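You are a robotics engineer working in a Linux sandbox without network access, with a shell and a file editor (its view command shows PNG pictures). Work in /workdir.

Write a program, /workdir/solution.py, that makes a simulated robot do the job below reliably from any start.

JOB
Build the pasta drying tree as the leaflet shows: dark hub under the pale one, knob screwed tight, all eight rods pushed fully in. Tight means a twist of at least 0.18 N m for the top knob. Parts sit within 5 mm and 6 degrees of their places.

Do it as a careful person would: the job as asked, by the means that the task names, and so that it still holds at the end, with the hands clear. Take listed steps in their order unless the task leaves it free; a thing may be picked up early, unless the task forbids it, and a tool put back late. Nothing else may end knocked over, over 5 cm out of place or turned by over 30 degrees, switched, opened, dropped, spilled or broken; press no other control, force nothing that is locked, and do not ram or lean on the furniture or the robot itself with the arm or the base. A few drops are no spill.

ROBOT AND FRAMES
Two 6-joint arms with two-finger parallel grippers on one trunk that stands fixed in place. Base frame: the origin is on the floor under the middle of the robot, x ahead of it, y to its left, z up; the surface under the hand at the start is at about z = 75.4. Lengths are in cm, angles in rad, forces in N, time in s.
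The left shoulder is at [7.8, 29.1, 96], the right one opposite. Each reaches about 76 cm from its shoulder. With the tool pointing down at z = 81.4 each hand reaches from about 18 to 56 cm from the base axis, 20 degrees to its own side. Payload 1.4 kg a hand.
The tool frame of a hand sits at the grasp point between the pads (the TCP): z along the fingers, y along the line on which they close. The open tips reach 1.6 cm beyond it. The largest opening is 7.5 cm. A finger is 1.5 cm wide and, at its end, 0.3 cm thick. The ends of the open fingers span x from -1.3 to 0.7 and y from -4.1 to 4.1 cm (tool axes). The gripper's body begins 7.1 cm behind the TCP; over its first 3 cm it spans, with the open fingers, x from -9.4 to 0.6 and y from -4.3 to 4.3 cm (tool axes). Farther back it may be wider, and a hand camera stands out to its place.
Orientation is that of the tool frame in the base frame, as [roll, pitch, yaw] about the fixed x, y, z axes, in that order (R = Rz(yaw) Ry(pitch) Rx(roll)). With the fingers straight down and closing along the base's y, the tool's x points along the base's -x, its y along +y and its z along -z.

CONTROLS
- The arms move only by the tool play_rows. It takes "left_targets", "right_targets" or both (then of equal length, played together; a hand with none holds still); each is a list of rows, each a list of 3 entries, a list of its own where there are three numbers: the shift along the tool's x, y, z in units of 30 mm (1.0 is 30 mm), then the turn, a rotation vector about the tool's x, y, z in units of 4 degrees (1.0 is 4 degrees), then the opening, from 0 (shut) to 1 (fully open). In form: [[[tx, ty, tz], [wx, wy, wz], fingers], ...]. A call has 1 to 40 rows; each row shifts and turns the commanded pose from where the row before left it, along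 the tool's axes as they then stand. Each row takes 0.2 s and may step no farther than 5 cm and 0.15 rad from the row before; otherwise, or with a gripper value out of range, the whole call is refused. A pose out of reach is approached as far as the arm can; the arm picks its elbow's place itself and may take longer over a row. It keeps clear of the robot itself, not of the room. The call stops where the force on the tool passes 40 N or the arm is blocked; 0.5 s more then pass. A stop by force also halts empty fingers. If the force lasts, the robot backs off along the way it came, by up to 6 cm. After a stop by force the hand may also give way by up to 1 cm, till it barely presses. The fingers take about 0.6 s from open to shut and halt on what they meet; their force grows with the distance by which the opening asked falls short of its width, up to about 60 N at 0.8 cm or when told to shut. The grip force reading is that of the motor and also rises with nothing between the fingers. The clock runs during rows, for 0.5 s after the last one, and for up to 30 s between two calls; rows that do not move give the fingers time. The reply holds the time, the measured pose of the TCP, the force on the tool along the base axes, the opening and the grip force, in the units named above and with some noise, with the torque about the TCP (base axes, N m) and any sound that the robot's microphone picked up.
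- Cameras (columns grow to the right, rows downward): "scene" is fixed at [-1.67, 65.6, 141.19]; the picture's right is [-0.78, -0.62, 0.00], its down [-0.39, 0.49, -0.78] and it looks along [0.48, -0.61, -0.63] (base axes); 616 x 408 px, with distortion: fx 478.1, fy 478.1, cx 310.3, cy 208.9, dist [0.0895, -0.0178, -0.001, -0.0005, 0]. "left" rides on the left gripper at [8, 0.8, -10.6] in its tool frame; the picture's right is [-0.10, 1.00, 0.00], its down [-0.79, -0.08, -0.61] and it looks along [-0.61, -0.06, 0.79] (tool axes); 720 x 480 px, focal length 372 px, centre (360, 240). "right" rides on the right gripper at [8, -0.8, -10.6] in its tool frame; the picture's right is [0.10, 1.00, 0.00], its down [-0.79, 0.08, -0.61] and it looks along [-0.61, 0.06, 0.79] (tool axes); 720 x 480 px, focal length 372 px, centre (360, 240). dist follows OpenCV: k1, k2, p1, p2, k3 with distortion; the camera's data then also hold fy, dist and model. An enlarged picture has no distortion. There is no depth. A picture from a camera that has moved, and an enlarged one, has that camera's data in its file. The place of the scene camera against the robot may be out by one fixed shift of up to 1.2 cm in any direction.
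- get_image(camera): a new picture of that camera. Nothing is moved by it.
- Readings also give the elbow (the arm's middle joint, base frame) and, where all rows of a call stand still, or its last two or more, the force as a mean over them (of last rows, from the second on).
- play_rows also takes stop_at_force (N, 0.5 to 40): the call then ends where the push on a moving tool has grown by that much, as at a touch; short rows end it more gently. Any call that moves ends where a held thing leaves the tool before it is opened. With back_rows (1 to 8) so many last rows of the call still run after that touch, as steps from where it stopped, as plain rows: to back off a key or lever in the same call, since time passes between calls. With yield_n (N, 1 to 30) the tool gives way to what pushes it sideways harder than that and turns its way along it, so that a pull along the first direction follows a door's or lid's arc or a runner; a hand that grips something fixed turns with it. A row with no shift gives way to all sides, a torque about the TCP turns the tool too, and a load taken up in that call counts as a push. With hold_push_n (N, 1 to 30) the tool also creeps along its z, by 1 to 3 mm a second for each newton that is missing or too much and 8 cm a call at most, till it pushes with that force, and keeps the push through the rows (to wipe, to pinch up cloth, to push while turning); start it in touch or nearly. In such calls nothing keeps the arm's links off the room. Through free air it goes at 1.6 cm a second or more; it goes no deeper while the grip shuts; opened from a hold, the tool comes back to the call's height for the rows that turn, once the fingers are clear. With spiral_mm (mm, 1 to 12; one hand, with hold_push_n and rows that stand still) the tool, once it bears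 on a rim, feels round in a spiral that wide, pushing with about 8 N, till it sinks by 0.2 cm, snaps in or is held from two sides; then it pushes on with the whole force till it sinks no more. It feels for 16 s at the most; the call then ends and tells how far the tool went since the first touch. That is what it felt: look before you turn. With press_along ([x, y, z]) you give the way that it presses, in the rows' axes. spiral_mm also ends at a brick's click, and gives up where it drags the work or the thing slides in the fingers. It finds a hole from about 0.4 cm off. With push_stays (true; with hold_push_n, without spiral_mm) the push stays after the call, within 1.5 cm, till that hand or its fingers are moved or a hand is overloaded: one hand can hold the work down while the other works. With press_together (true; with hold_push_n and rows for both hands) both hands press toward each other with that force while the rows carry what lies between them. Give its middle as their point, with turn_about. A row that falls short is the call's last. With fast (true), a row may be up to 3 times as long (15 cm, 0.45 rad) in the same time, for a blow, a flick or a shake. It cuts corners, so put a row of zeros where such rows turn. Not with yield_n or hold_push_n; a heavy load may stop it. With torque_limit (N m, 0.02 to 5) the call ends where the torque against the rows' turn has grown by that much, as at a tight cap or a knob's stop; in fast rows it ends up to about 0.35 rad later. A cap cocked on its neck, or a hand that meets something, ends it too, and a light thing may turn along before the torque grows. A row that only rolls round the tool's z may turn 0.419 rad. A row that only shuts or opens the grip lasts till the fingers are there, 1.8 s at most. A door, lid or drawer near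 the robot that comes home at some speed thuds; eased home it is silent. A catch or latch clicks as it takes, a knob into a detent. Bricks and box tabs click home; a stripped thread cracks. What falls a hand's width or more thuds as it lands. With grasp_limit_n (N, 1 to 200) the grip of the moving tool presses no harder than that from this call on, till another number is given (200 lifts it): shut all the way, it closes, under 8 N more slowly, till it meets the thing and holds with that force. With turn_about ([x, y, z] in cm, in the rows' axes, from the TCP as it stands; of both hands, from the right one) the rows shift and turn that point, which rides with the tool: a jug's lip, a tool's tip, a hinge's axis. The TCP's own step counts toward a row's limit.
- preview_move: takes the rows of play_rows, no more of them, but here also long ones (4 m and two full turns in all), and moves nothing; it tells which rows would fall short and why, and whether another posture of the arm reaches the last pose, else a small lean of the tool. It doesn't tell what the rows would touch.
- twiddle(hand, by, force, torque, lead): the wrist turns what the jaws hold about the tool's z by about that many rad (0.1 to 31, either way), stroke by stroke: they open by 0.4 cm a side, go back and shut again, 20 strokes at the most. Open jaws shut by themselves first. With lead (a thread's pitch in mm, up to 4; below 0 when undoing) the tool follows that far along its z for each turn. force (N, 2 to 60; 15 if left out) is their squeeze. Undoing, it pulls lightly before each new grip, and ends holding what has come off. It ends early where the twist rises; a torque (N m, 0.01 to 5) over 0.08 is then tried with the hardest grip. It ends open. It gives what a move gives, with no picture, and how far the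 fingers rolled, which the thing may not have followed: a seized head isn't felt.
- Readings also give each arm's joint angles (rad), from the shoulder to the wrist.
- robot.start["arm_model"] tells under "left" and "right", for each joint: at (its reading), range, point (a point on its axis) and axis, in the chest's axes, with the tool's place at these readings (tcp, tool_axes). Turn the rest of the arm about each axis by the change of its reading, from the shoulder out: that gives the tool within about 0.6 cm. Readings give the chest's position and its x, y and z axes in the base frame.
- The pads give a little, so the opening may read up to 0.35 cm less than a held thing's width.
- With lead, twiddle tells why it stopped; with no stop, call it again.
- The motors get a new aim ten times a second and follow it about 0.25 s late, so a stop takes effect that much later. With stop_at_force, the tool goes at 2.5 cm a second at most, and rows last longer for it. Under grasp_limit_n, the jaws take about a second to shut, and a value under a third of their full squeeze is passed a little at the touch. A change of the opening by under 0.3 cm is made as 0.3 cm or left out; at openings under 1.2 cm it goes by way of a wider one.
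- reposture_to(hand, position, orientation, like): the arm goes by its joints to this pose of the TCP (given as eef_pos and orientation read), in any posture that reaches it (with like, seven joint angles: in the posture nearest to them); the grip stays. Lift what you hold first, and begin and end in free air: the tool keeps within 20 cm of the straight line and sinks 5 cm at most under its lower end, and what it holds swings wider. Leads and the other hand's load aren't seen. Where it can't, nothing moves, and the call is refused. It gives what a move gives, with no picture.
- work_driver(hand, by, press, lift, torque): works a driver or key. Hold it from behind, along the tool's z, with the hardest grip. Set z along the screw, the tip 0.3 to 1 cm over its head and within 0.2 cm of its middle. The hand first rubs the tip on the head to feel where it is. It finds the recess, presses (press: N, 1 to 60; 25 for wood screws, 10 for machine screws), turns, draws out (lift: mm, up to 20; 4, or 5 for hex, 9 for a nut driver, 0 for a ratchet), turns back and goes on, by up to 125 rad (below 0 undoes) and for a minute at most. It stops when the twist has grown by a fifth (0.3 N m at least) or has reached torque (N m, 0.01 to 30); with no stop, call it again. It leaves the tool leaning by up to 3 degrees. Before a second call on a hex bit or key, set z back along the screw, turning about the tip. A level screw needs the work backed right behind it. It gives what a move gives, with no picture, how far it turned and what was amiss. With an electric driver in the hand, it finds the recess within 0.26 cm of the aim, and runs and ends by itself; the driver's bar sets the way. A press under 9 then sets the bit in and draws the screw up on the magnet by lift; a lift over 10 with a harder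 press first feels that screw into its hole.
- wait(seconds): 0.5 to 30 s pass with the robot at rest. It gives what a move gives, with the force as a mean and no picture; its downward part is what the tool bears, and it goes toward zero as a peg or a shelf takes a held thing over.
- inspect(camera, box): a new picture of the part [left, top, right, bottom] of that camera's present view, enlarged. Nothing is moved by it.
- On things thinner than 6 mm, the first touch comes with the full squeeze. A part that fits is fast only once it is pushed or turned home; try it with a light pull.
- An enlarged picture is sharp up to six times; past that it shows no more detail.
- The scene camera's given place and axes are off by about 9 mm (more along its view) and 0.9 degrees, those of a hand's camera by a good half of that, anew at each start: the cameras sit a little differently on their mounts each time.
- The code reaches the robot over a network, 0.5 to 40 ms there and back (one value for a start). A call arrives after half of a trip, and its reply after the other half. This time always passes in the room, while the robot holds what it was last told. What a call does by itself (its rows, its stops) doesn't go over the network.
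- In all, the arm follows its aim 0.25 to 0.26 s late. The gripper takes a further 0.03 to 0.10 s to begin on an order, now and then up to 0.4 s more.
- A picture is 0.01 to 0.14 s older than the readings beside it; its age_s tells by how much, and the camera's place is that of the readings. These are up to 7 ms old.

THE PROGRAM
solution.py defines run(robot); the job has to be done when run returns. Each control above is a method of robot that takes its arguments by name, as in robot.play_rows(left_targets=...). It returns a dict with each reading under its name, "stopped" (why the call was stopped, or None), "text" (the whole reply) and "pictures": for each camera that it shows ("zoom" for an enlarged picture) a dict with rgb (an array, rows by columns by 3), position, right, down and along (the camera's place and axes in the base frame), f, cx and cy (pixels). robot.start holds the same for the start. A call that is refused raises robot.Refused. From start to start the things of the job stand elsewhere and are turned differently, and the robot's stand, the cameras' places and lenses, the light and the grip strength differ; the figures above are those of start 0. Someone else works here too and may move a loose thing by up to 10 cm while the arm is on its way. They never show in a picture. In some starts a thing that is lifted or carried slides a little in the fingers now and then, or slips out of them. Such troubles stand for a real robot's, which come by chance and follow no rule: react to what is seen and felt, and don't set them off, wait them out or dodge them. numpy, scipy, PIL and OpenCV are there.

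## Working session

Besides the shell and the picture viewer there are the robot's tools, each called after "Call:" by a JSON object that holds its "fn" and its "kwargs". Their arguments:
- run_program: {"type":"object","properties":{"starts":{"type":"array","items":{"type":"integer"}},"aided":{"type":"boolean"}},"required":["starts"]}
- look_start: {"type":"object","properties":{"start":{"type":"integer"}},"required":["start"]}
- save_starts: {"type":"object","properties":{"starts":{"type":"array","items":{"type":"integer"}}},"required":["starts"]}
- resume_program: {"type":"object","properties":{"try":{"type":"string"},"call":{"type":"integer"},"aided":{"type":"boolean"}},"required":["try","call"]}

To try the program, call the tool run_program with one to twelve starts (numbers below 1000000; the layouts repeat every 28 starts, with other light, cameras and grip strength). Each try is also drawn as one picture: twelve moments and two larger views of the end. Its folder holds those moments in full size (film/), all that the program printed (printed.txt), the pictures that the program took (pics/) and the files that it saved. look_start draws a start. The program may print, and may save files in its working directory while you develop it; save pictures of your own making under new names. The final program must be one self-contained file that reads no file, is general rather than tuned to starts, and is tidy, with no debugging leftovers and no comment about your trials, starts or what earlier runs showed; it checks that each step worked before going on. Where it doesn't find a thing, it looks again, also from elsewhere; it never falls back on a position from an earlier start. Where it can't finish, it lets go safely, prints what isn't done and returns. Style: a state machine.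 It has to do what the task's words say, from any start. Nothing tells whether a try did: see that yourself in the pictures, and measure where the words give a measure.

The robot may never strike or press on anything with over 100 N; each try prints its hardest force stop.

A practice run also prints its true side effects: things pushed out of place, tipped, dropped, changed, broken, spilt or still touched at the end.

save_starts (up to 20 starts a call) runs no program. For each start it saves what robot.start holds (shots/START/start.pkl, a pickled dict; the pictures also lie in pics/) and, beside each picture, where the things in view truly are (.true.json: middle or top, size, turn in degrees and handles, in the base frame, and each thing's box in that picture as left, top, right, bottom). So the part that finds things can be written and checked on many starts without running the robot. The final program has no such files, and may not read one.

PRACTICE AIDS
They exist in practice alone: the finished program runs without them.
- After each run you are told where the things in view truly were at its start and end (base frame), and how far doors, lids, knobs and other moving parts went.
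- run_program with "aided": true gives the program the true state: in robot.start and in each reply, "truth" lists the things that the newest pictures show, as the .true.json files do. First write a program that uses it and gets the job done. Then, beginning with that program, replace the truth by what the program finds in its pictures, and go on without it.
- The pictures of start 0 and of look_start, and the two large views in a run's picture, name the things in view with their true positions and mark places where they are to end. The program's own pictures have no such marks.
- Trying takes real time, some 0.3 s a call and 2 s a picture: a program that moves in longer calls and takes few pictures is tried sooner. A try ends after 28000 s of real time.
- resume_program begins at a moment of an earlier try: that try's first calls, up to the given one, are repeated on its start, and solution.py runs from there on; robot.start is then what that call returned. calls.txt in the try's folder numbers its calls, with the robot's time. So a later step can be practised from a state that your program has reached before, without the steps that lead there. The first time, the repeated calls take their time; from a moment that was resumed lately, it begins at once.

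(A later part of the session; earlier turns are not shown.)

View /tmp/a.jpg

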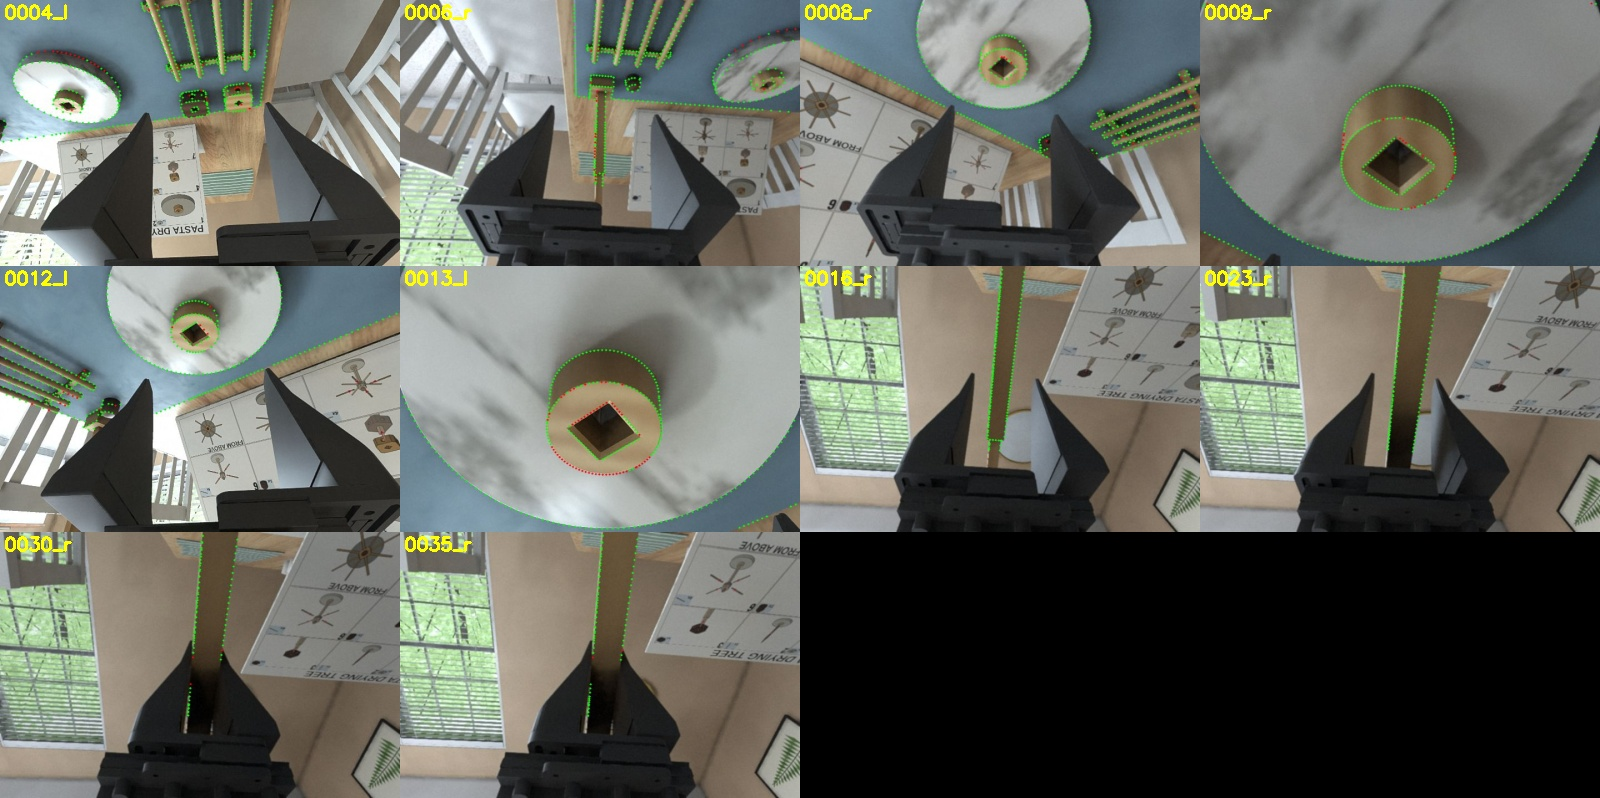

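View /workdir/runs/008_start18/film.png

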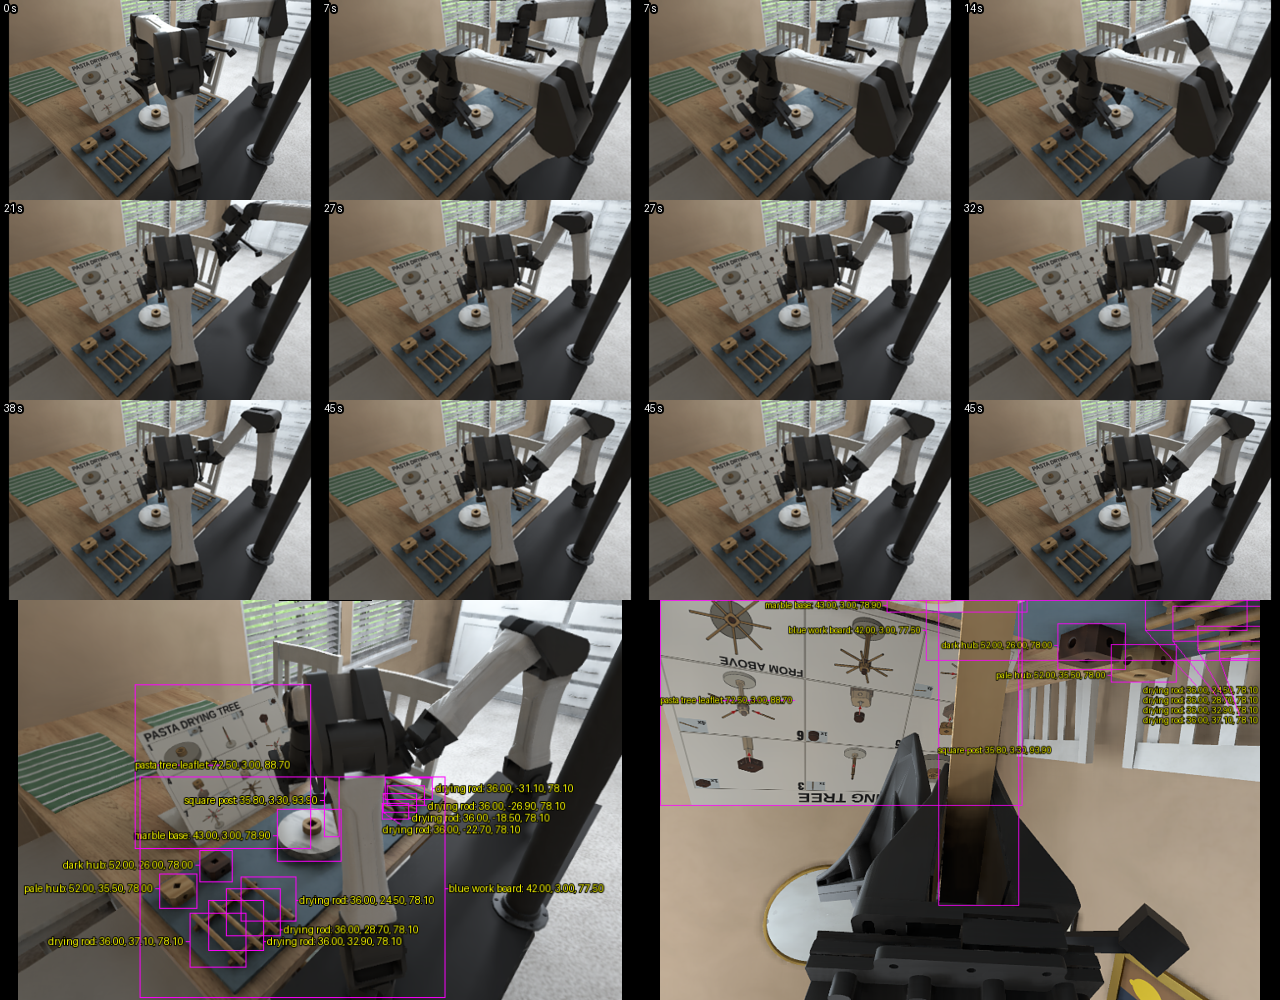

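```bash
cd /workdir && ls -la src dev && cat src/a_geom.py src/b_shapes.py
```

```text
dev:
total 112
drwxr-xr-x 2 agent agent  4096 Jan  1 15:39 .
drwxr-xr-x 9 agent agent  4096 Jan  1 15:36 ..
-rw-r--r-- 1 agent agent  4336 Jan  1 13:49 devlib.py
-rw-r--r-- 1 agent agent  1711 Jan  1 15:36 dry.py
-rw-r--r-- 1 agent agent  2064 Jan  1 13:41 e1.py
-rw-r--r-- 1 agent agent  1991 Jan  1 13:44 e2.py
-rw-r--r-- 1 agent agent   956 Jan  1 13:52 e3.py
-rw-r--r-- 1 agent agent  3249 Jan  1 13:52 explib.py
-rw-r--r-- 1 agent agent  2092 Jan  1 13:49 f0.py
-rw-r--r-- 1 agent agent  1274 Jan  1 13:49 grip.py
-rw-r--r-- 1 agent agent  4885 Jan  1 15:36 harness.py
-rw-r--r-- 1 agent agent  2911 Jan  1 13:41 kin.py
-rw-r--r-- 1 agent agent   838 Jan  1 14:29 lib.py
-rw-r--r-- 1 agent agent   498 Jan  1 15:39 m.py
-rw-r--r-- 1 agent agent   475 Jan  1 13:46 mont.py
-rw-r--r-- 1 agent agent  1609 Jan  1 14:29 t1.py
-rw-r--r-- 1 agent agent  2374 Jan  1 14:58 t2.py
-rw-r--r-- 1 agent agent  1194 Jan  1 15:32 t3.py
-rw-r--r-- 1 agent agent 14168 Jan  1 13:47 vis.py
-rw-r--r-- 1 agent agent  1932 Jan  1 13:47 w0.py
-rw-r--r-- 1 agent agent  3232 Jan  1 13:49 w1.py
-rw-r--r-- 1 agent agent  1524 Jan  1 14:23 w2.py
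-rw-r--r-- 1 agent agent  2969 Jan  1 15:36 x1.py

src:
total 80
drwxr-xr-x 2 agent agent  4096 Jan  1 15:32 .
drwxr-xr-x 9 agent agent  4096 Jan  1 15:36 ..
-rw-r--r-- 1 agent agent  5367 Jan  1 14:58 a_geom.py
-rw-r--r-- 1 agent agent  9790 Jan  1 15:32 b_shapes.py
-rw-r--r-- 1 agent agent  5462 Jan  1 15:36 c_belief.py
-rw-r--r-- 1 agent agent 12631 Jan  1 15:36 d_vision.py
-rw-r--r-- 1 agent agent  3067 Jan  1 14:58 e_plan.py
-rw-r--r-- 1 agent agent  8981 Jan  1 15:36 f_arm.py
-rw-r--r-- 1 agent agent  8435 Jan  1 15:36 g_look.py
import functools
import itertools
import math

import cv2
import numpy as np
from scipy.linalg import block_diag
from scipy.sparse.csgraph import dijkstra
from scipy.spatial import ConvexHull
from scipy.spatial.transform import Rotation

# ---------------------------------------------------------------- geometry (cm, rad)

DEG = math.pi / 180
UP = np.array([0.0, 0.0, 1.0])


def rx(a):
    c, s = math.cos(a), math.sin(a)
    return np.array([[1, 0, 0], [0, c, -s], [0, s, c]])


def ry(a):
    c, s = math.cos(a), math.sin(a)
    return np.array([[c, 0, s], [0, 1, 0], [-s, 0, c]])


def rz(a):
    c, s = math.cos(a), math.sin(a)
    return np.array([[c, -s, 0], [s, c, 0], [0, 0, 1]])


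def rot(v):
    return cv2.Rodrigues(np.array(v, float))[0]


def rotvec(R):
    return cv2.Rodrigues(np.array(R, float))[0][:, 0]


def skew(v):
    return np.array([[0, -v[2], v[1]], [v[2], 0, -v[0]], [-v[1], v[0], 0]])


def cross(a, b):
    return a[..., [1, 2, 0]] * b[..., [2, 0, 1]] - a[..., [2, 0, 1]] * b[..., [1, 2, 0]]


def norm(v):
    return np.sqrt(np.square(v).sum(-1))


def unit(v):
    return np.asarray(v, float) / max(norm(v), 1e-9)


def pose(R=None, p=(0, 0, 0)):
    T = np.eye(4)
    if R is not None:
        T[:3, :3] = R
    T[:3, 3] = p
    return T


def shift(x=0.0, y=0.0, z=0.0):
    return pose(p=(x, y, z))


def moved(T, step):
    """T shifted along the base's axes."""
    return pose(T[:3, :3], T[:3, 3] + step)


def inv(T):
    return pose(T[:3, :3].T, -T[:3, :3].T @ T[:3, 3])


def apply(T, points):
    return np.asarray(points) @ T[:3, :3].T + T[:3, 3]


def nudge(T, d):
    """T shifted by d[:3] and turned by d[3:], both along its own axes."""
    return T @ pose(rot(d[3:]), d[:3])


def offset(A, B):
    """The nudge that takes A to B."""
    D = inv(A) @ B
    return np.concatenate([D[:3, 3], rotvec(D[:3, :3])])


def carry(T):
    """Turns a small nudge of a frame into the nudge of what is fixed to it at T."""
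    C = np.zeros((6, 6))
    C[:3, :3] = C[3:, 3:] = T[:3, :3].T
    C[:3, 3:] = -T[:3, :3].T @ skew(T[:3, 3])
    return C


def spread(cm, degrees):
    return np.concatenate([np.ones(3) * cm, np.ones(3) * degrees * DEG])


def between(A, B, step=1.5, turn=4 * DEG):
    """Poses from just after A to B, on a straight line."""
    d = offset(A, B)
    n = max(1, math.ceil(max(norm(d[:3]) / step, norm(d[3:]) / turn)))
    return [nudge(A, d * k / n) for k in range(1, n + 1)]


# ---------------------------------------------------------------- the arms' kinematics

SIDE = {"left": -1.0, "right": 1.0}
LOW = np.array([-2.58, -1.535, 0.035, -1.535, 0.035, -2.059])
HIGH = np.array([3.01, 2.059, 3.054, 1.535, 3.106, 2.059])
DOWN = np.diag([-1.0, 1.0, -1.0])
WRIST_TO_TCP = np.array([4.4, 0.0, 16.63])
UPPER, FORE, FORE_BEND = 26.4, math.hypot(24.5, 6.0), math.atan2(6.0, 24.5)
OPENING = 7.5


def aim(azimuth, tilt, roll=0.0):
    """Tool axes, in degrees: pointing down at tilt 0, level along the azimuth at tilt 90."""
    return rz(azimuth * DEG) @ ry(-tilt * DEG) @ DOWN @ rz(roll * DEG)


def chain(side, q):
    """The tool's pose, and a point on each joint's axis with that axis."""
    s = SIDE[side]
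    Z = rz(s * q[0])
    foot = np.array([6.0, -30.0 * s, 96.0])
    shoulder = foot + 2.0 * Z[:, 0]
    elbow = shoulder + UPPER * (math.sin(q[1]) * Z[:, 0] + math.cos(q[1]) * UP)
    bend = q[1] + q[2] - FORE_BEND
    fore = elbow + FORE * (math.sin(bend) * Z[:, 0] + math.cos(bend) * UP)
    P = Z @ ry(q[1] + q[2] + q[3] - math.pi)
    wrist = fore - 7.4 * P[:, 2]
    R = P @ rx(-s * (q[4] - math.pi / 2)) @ DOWN @ rz(s * q[5])
    points = np.array([foot, shoulder, elbow, fore, wrist, wrist])
    axes = np.array([s * UP, Z[:, 1], Z[:, 1], Z[:, 1], -s * P[:, 0], s * R[:, 2]])
    return pose(R, wrist + R @ WRIST_TO_TCP), points, axes


def fk(side, q):
    return chain(side, q)[0]


def jacobian(side, q):
    """The tool's nudge for a turn of each joint."""
    T, points, axes = chain(side, q)
    return np.vstack([(cross(axes, T[:3, 3] - points) @ T[:3, :3]).T, (axes @ T[:3, :3]).T])


def ik(side, T):
    s = SIDE[side]
    wrist = T[:3, 3] - T[:3, :3] @ WRIST_TO_TCP - (6.0, -30.0 * s, 96.0)
    azimuth = math.atan2(wrist[1], wrist[0])
    M = rz(-azimuth) @ T[:3, :3] @ DOWN
    bend = math.asin(max(-1.0, min(1.0, -M[1, 2])))
    pitch = math.atan2(M[0, 2], M[2, 2])
    roll = -math.atan2(M[1, 0], M[1, 1])
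    u = math.hypot(wrist[0], wrist[1]) - 2.0 + 7.4 * math.sin(pitch)
    v = wrist[2] + 7.4 * math.cos(pitch)
    c = (u * u + v * v - UPPER ** 2 - FORE ** 2) / (2 * UPPER * FORE)
    if abs(c) > 1:
        return None
    e = math.acos(c)
    q2 = math.atan2(u, v) - math.atan2(FORE * math.sin(e), UPPER + FORE * c)
    q3 = e + FORE_BEND
    q4 = (pitch - q2 - q3) % (2 * math.pi) - math.pi
    return np.array([s * azimuth, q2, q3, q4, math.pi / 2 - s * bend, s * roll])


def leeway(q):
    """How far a posture is from the joints' limits, a stretched elbow and a locked wrist."""
    return min((q - LOW).min(), (HIGH - q).min(), q[2] - FORE_BEND - 0.25, 1.3 - abs(q[4] - math.pi / 2))


def camera_mount(side):
    s = SIDE[side]
    along = unit([-0.609, 0.0595 * s, 0.791])
    right = np.array([0.0975 * s, 0.995, 0.0])
    right = unit(right - along * (along @ right))
    return pose(np.c_[right, cross(along, right), along], [7.96, -0.77 * s, -10.63])


# ---------------------------------------------------------------- the shapes of things

EDGE_STEP = 0.04
BOARD_Z, BOARD_THICK = 76.6, 1.2
COLLAR_TOP, SOCKET_DEPTH = 4.7, 2.4
SHOULDER, SPIGOT_TOP, STUD_TOP = 21.5, 27.1, 28.5
HUB_HALF, HUB_THICK, HOLE_DEPTH = 2.8, 2.8, 2.0
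ROD_HALF, KNOB_HALF = 8.0, 1.6
LEAFLET_LEAN = 24 * DEG
STAND = shift(10.0, -32.0)
NOTCHES = [pose(ry(90 * DEG), (-6.0, s * (21.5 + 4.2 * k), 1.5)) for s in (1, -1) for k in range(4)]


def square(half, half_y=None):
    return np.array([[1, 1], [-1, 1], [-1, -1], [1, -1]]) * (half, half_y or half)


def level(outline, z):
    return np.c_[outline, np.full(len(outline), z)]


def box(x0, x1, y0, y1, z0, z1):
    return np.array(list(itertools.product((x0, x1), (y0, y1), (z0, z1))), float)


class Shape:
    """A rigid thing: its sharp edges, its round flanks, the solids that hide them and its bulk."""

    def __init__(self):
        self.points, self.tangents, self.corners = np.zeros((3, 0, 3))
        self.counts = np.zeros(0, int)
        self.tubes, self.solids, self.blocks = [], [], []

    def add(self, points, tangents):
        self.points = np.vstack([self.points, points])
        self.tangents = np.vstack([self.tangents, tangents])
        self.counts = np.r_[self.counts, np.arange(len(points)) - len(points) // 2]

    def line(self, a, b):
        length = norm(b - a)
        trim = min(0.12, 0.3 * length)
        s = np.arange(trim, length - trim, EDGE_STEP)[:, None]
        self.add(a + s * unit(b - a), np.tile(unit(b - a), (len(s), 1)))

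    def loop(self, corners):
        for a, b in zip(corners, np.roll(corners, -1, 0)):
            self.line(a, b)

    def circle(self, T, radius):
        a = np.arange(0, 2 * math.pi, EDGE_STEP / radius)
        ring = np.c_[np.cos(a), np.sin(a), 0 * a]
        self.add(apply(T, radius * ring), cross(UP, ring) @ T[:3, :3].T)

    def solid(self, corners):
        self.corners = np.vstack([self.corners, corners])
        middle = corners.mean(0)
        planes = np.unique(ConvexHull(corners).equations.round(6), axis=0)
        self.solids.append((middle, norm(corners - middle).max(), planes))

    def block(self, middle, half_x, half_y, half_z, radius=0.0):
        self.blocks.append((shift(*middle), (half_x - radius, half_y - radius, half_z, radius)))

    def prism(self, outline, z0, z1, ends=(True, True), radius=0.0):
        low, high = level(outline, z0), level(outline, z1)
        for a, b in zip(low, high):
            self.line(a, b)
        for ring in itertools.compress((low, high), ends):
            self.loop(ring)
        self.solid(np.vstack([low, high]))
        self.block((*outline.mean(0), (z0 + z1) / 2), *np.ptp(outline, axis=0) / 2, (z1 - z0) / 2, radius)

    def tube(self, z0, z1, r0, r1, ends=(True, True)):
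        a = np.arange(20) * math.pi / 10
        ring = np.c_[np.cos(a), np.sin(a)]
        self.tubes.append((z0, z1, r0, r1))
        self.solid(np.vstack([level(r0 * ring, z0), level(r1 * ring, z1)]))
        self.block((0, 0, (z0 + z1) / 2), r0, r0, (z1 - z0) / 2, r0)
        for z, r in itertools.compress(((z0, r0), (z1, r1)), ends):
            self.circle(shift(z=z), r)

    def balls(self):
        """Balls (x, y, z, radius) that fill the bulk."""
        balls = []
        for T, (x, y, z, radius) in self.blocks:
            halves = np.array([x + radius, y + radius, z])
            r = halves.min()
            rows = [np.linspace(r - h, h - r, 1 + math.ceil(1.5 * (h - r) / r)) for h in halves]
            balls.append(level(apply(T, list(itertools.product(*rows))), r))
        return np.vstack(balls)

    def edges(self, eye, angle):
        """Edge samples about `angle` apart as seen from `eye`: points and tangents."""
        rays = self.points - eye
        seen = norm(cross(self.tangents, rays)) / np.square(rays).sum(1)
        every = 2 ** np.round(np.log2(np.clip(angle / (EDGE_STEP * seen + 1e-9), 1, 512))).astype(int)
        keep = self.counts % every == 0
        out = [(self.points[keep], self.tangents[keep])]
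        reach, bearing = math.hypot(eye[0], eye[1]), math.atan2(eye[1], eye[0])
        for z0, z1, r0, r1 in self.tubes:
            c = (r0 + (r1 - r0) * (eye[2] - z0) / (z1 - z0)) / max(reach, 1e-6)
            for sign in (-1, 1) if abs(c) < 0.95 else ():
                a = bearing + sign * math.acos(c)
                low, high = [np.array([r * math.cos(a), r * math.sin(a), z]) for z, r in ((z0, r0), (z1, r1))]
                n = round(math.acos(min(1.0, unit(low - eye) @ unit(high - eye))) / angle)
                p = low + (np.arange(n)[:, None] + 0.5) / max(n, 1) * (high - low)
                out.append((p, np.tile(unit(high - low), (n, 1))))
        return [np.vstack(column) for column in zip(*out)]

    def hides(self, eye, points, margin):
        hidden = np.zeros(len(points), bool)
        rays = points - eye
        lengths = np.square(rays).sum(1)
        for middle, radius, planes in self.solids:
            t = np.clip(rays @ (middle - eye) / lengths, 0, 1)
            near = np.flatnonzero(norm(eye - middle + t[:, None] * rays) < radius + 0.3)
            if len(near):
                slope = rays[near] @ planes[:, :3].T
                t = (margin - planes[:, :3] @ eye - planes[:, 3]) / np.where(np.abs(slope) < 1e-9, 1e-9, slope)
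                enter, leave = np.where(slope < 0, t, 0.0).max(1), np.where(slope >= 0, t, 1.0).min(1)
                hidden[near] |= np.maximum(enter, 0.0) < np.minimum(leave, 1.0)
        return hidden


def board_shape():
    shape = Shape()
    shape.prism(square(15.85, 37.92), -BOARD_THICK, 0, (False, True))
    shape.prism(square(2.5) + STAND[:2, 3], 0, 2.97)
    for x, y in itertools.product((-11.5, -0.5), (-27.8, 27.8)):
        shape.prism(square(0.4, 7.8) + (x, y), 0, 1.0, (False, True))
    return shape


def surroundings_shape():
    """The table and the leaflet that leans behind the board, in the board's frame."""
    shape = Shape()
    shape.block((0, 0, -BOARD_THICK - 10), 200, 200, 10)
    shape.blocks.append((shift(26.6, 0, 12.0) @ pose(ry(LEAFLET_LEAN)), (0.3, 21.2, 14.6, 0.0)))
    return shape


def base_shape():
    shape = Shape()
    shape.tube(0, 2.6, 8.8, 8.8)
    shape.tube(2.6, COLLAR_TOP, 2.4, 2.4)
    shape.loop(level(square(1.125), COLLAR_TOP))
    return shape


def post_shape():
    shape = Shape()
    shape.prism(square(0.9), 0, SHOULDER)
    shape.prism(square(0.6), SHOULDER, SPIGOT_TOP - 0.1, (False, True))
    shape.tube(SPIGOT_TOP, STUD_TOP - 0.05, 0.25, 0.25, (False, True))
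    return shape


def hub_shape(twist):
    shape = Shape()
    a, b, h = HUB_HALF, HUB_HALF - 0.8, HUB_THICK / 2
    shape.prism(np.array([[a, b], [b, a], [-b, a], [-a, b], [-a, -b], [-b, -a], [b, -a], [a, -b]]), -h, h, radius=1.0)
    for z in (-h, h):
        shape.loop(level(square(0.76), z) @ rz(twist).T)
    for k in range(4):
        shape.circle(pose(rz(k * 90 * DEG)) @ pose(ry(90 * DEG), (a, 0, 0)), 0.615)
    return shape


def knob_shape():
    shape = Shape()
    shape.tube(-KNOB_HALF, 0.0, 1.6, 1.6)
    shape.tube(0.0, 0.7, 1.55, 1.55, (False, False))
    shape.tube(0.7, 1.5, 1.55, 1.25, (False, True))
    shape.circle(shift(z=-KNOB_HALF), 0.42)
    return shape


def rod_shape():
    shape = Shape()
    shape.tube(0.13 - ROD_HALF, ROD_HALF - 0.13, 0.5, 0.5)
    return shape


FINGER_CUTS = np.array([[-5.5, -9.4, 0.3, 2.6], [-4.9, -6.6, 0.3, 2.4], [-1.04, -3.1, 0.1, 0.75], [1.6, -0.8, 0.0, 0.28]])
FINGER_FRONT = 0.65


@functools.lru_cache(None)
def hand_shape(gap):
    """What the hand hides from its camera. FINGER_CUTS holds z, back edge, inner and outer face."""
    shape = Shape()
    rings = [box(back, FINGER_FRONT, inner + gap / 2, outer + gap / 2, z, z) for z, back, inner, outer in FINGER_CUTS]
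    for s, i in itertools.product((1, -1), range(3)):
        shape.solid(np.vstack(rings[i:i + 2]) * (1, s, 1))
    shape.solid(box(-9.4, FINGER_FRONT, -2.6 - gap / 2, 2.6 + gap / 2, -7.2, -5.5))
    shape.solid(box(-9.4, FINGER_FRONT, -4.4, 4.4, -10.1, -7.1))
    return shape


def open_fingers_shape():
    shape = Shape()
    outline = np.array([[0.65, 0, 1.6], [0.65, 0.276, 1.6], [0.65, 0.743, -1.04], [0.65, 2.35, -4.9]])
    back = np.array([[-0.93, 0, 1.3], [-4.49, 0.227, -2.6]])
    for s, edge in itertools.product((1, -1), (outline, back)):
        edge = (edge + (0, OPENING / 2, 0)) * (1, s, 1)
        for a, b in zip(edge, edge[1:]):
            shape.line(a, b)
    return shape


@functools.lru_cache(None)
def hand_balls(gap):
    """Balls (x, y, z, radius) that fill the gripper, its camera and the wrist, in the tool's frame."""
    balls = []
    for z in (1.35, 0.5, -0.4, -1.4, -2.6, -4.2):
        back, thick = [np.interp(z, FINGER_CUTS[:, 0], FINGER_CUTS[:, k]) for k in (1, 3)]
        r = max(0.2, thick / 2)
        balls += [(x, s * (gap / 2 + r), z, r) for x in np.linspace(back + r, FINGER_FRONT - r, 4) for s in (1, -1)]
    balls += [(x, y, -7.8, 2.2) for x in (-7.4, -4.4, -1.4) for y in (-2.8, 0, 2.8)]
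    balls += [(x, y, -6.2, 0.8) for x in (-8.7, 0.0) for y in np.linspace(-1, 1, 5) * max(3.6, 1.8 + gap / 2)]
    balls += [(-4.4, 0, z, 3.0) for z in (-11.5, -14.0, -16.6, -19.0)]
    balls += [(x, 0, -11.8, 0.9) for x in (0.0, 1.7, 3.4, 5.1, 6.8)] + [(8.6, 0.4, -11.4, 1.7), (8.6, -0.4, -11.4, 1.7)]
    return np.array(balls)


def arm_balls(side, q):
    """Balls that fill the links from the shoulder to the wrist."""
    _, points, axes = chain(side, q)
    t = np.linspace(0, 1, 6)[:, None]
    upper, fore = points[1] + t * (points[2] - points[1]), points[2] + t * (points[3] - points[2])
    motor = points[4] - 6.3 * SIDE[side] * axes[4]
    return level(np.vstack([upper, fore, (points[3] + motor) / 2, motor]), 4.2)
```

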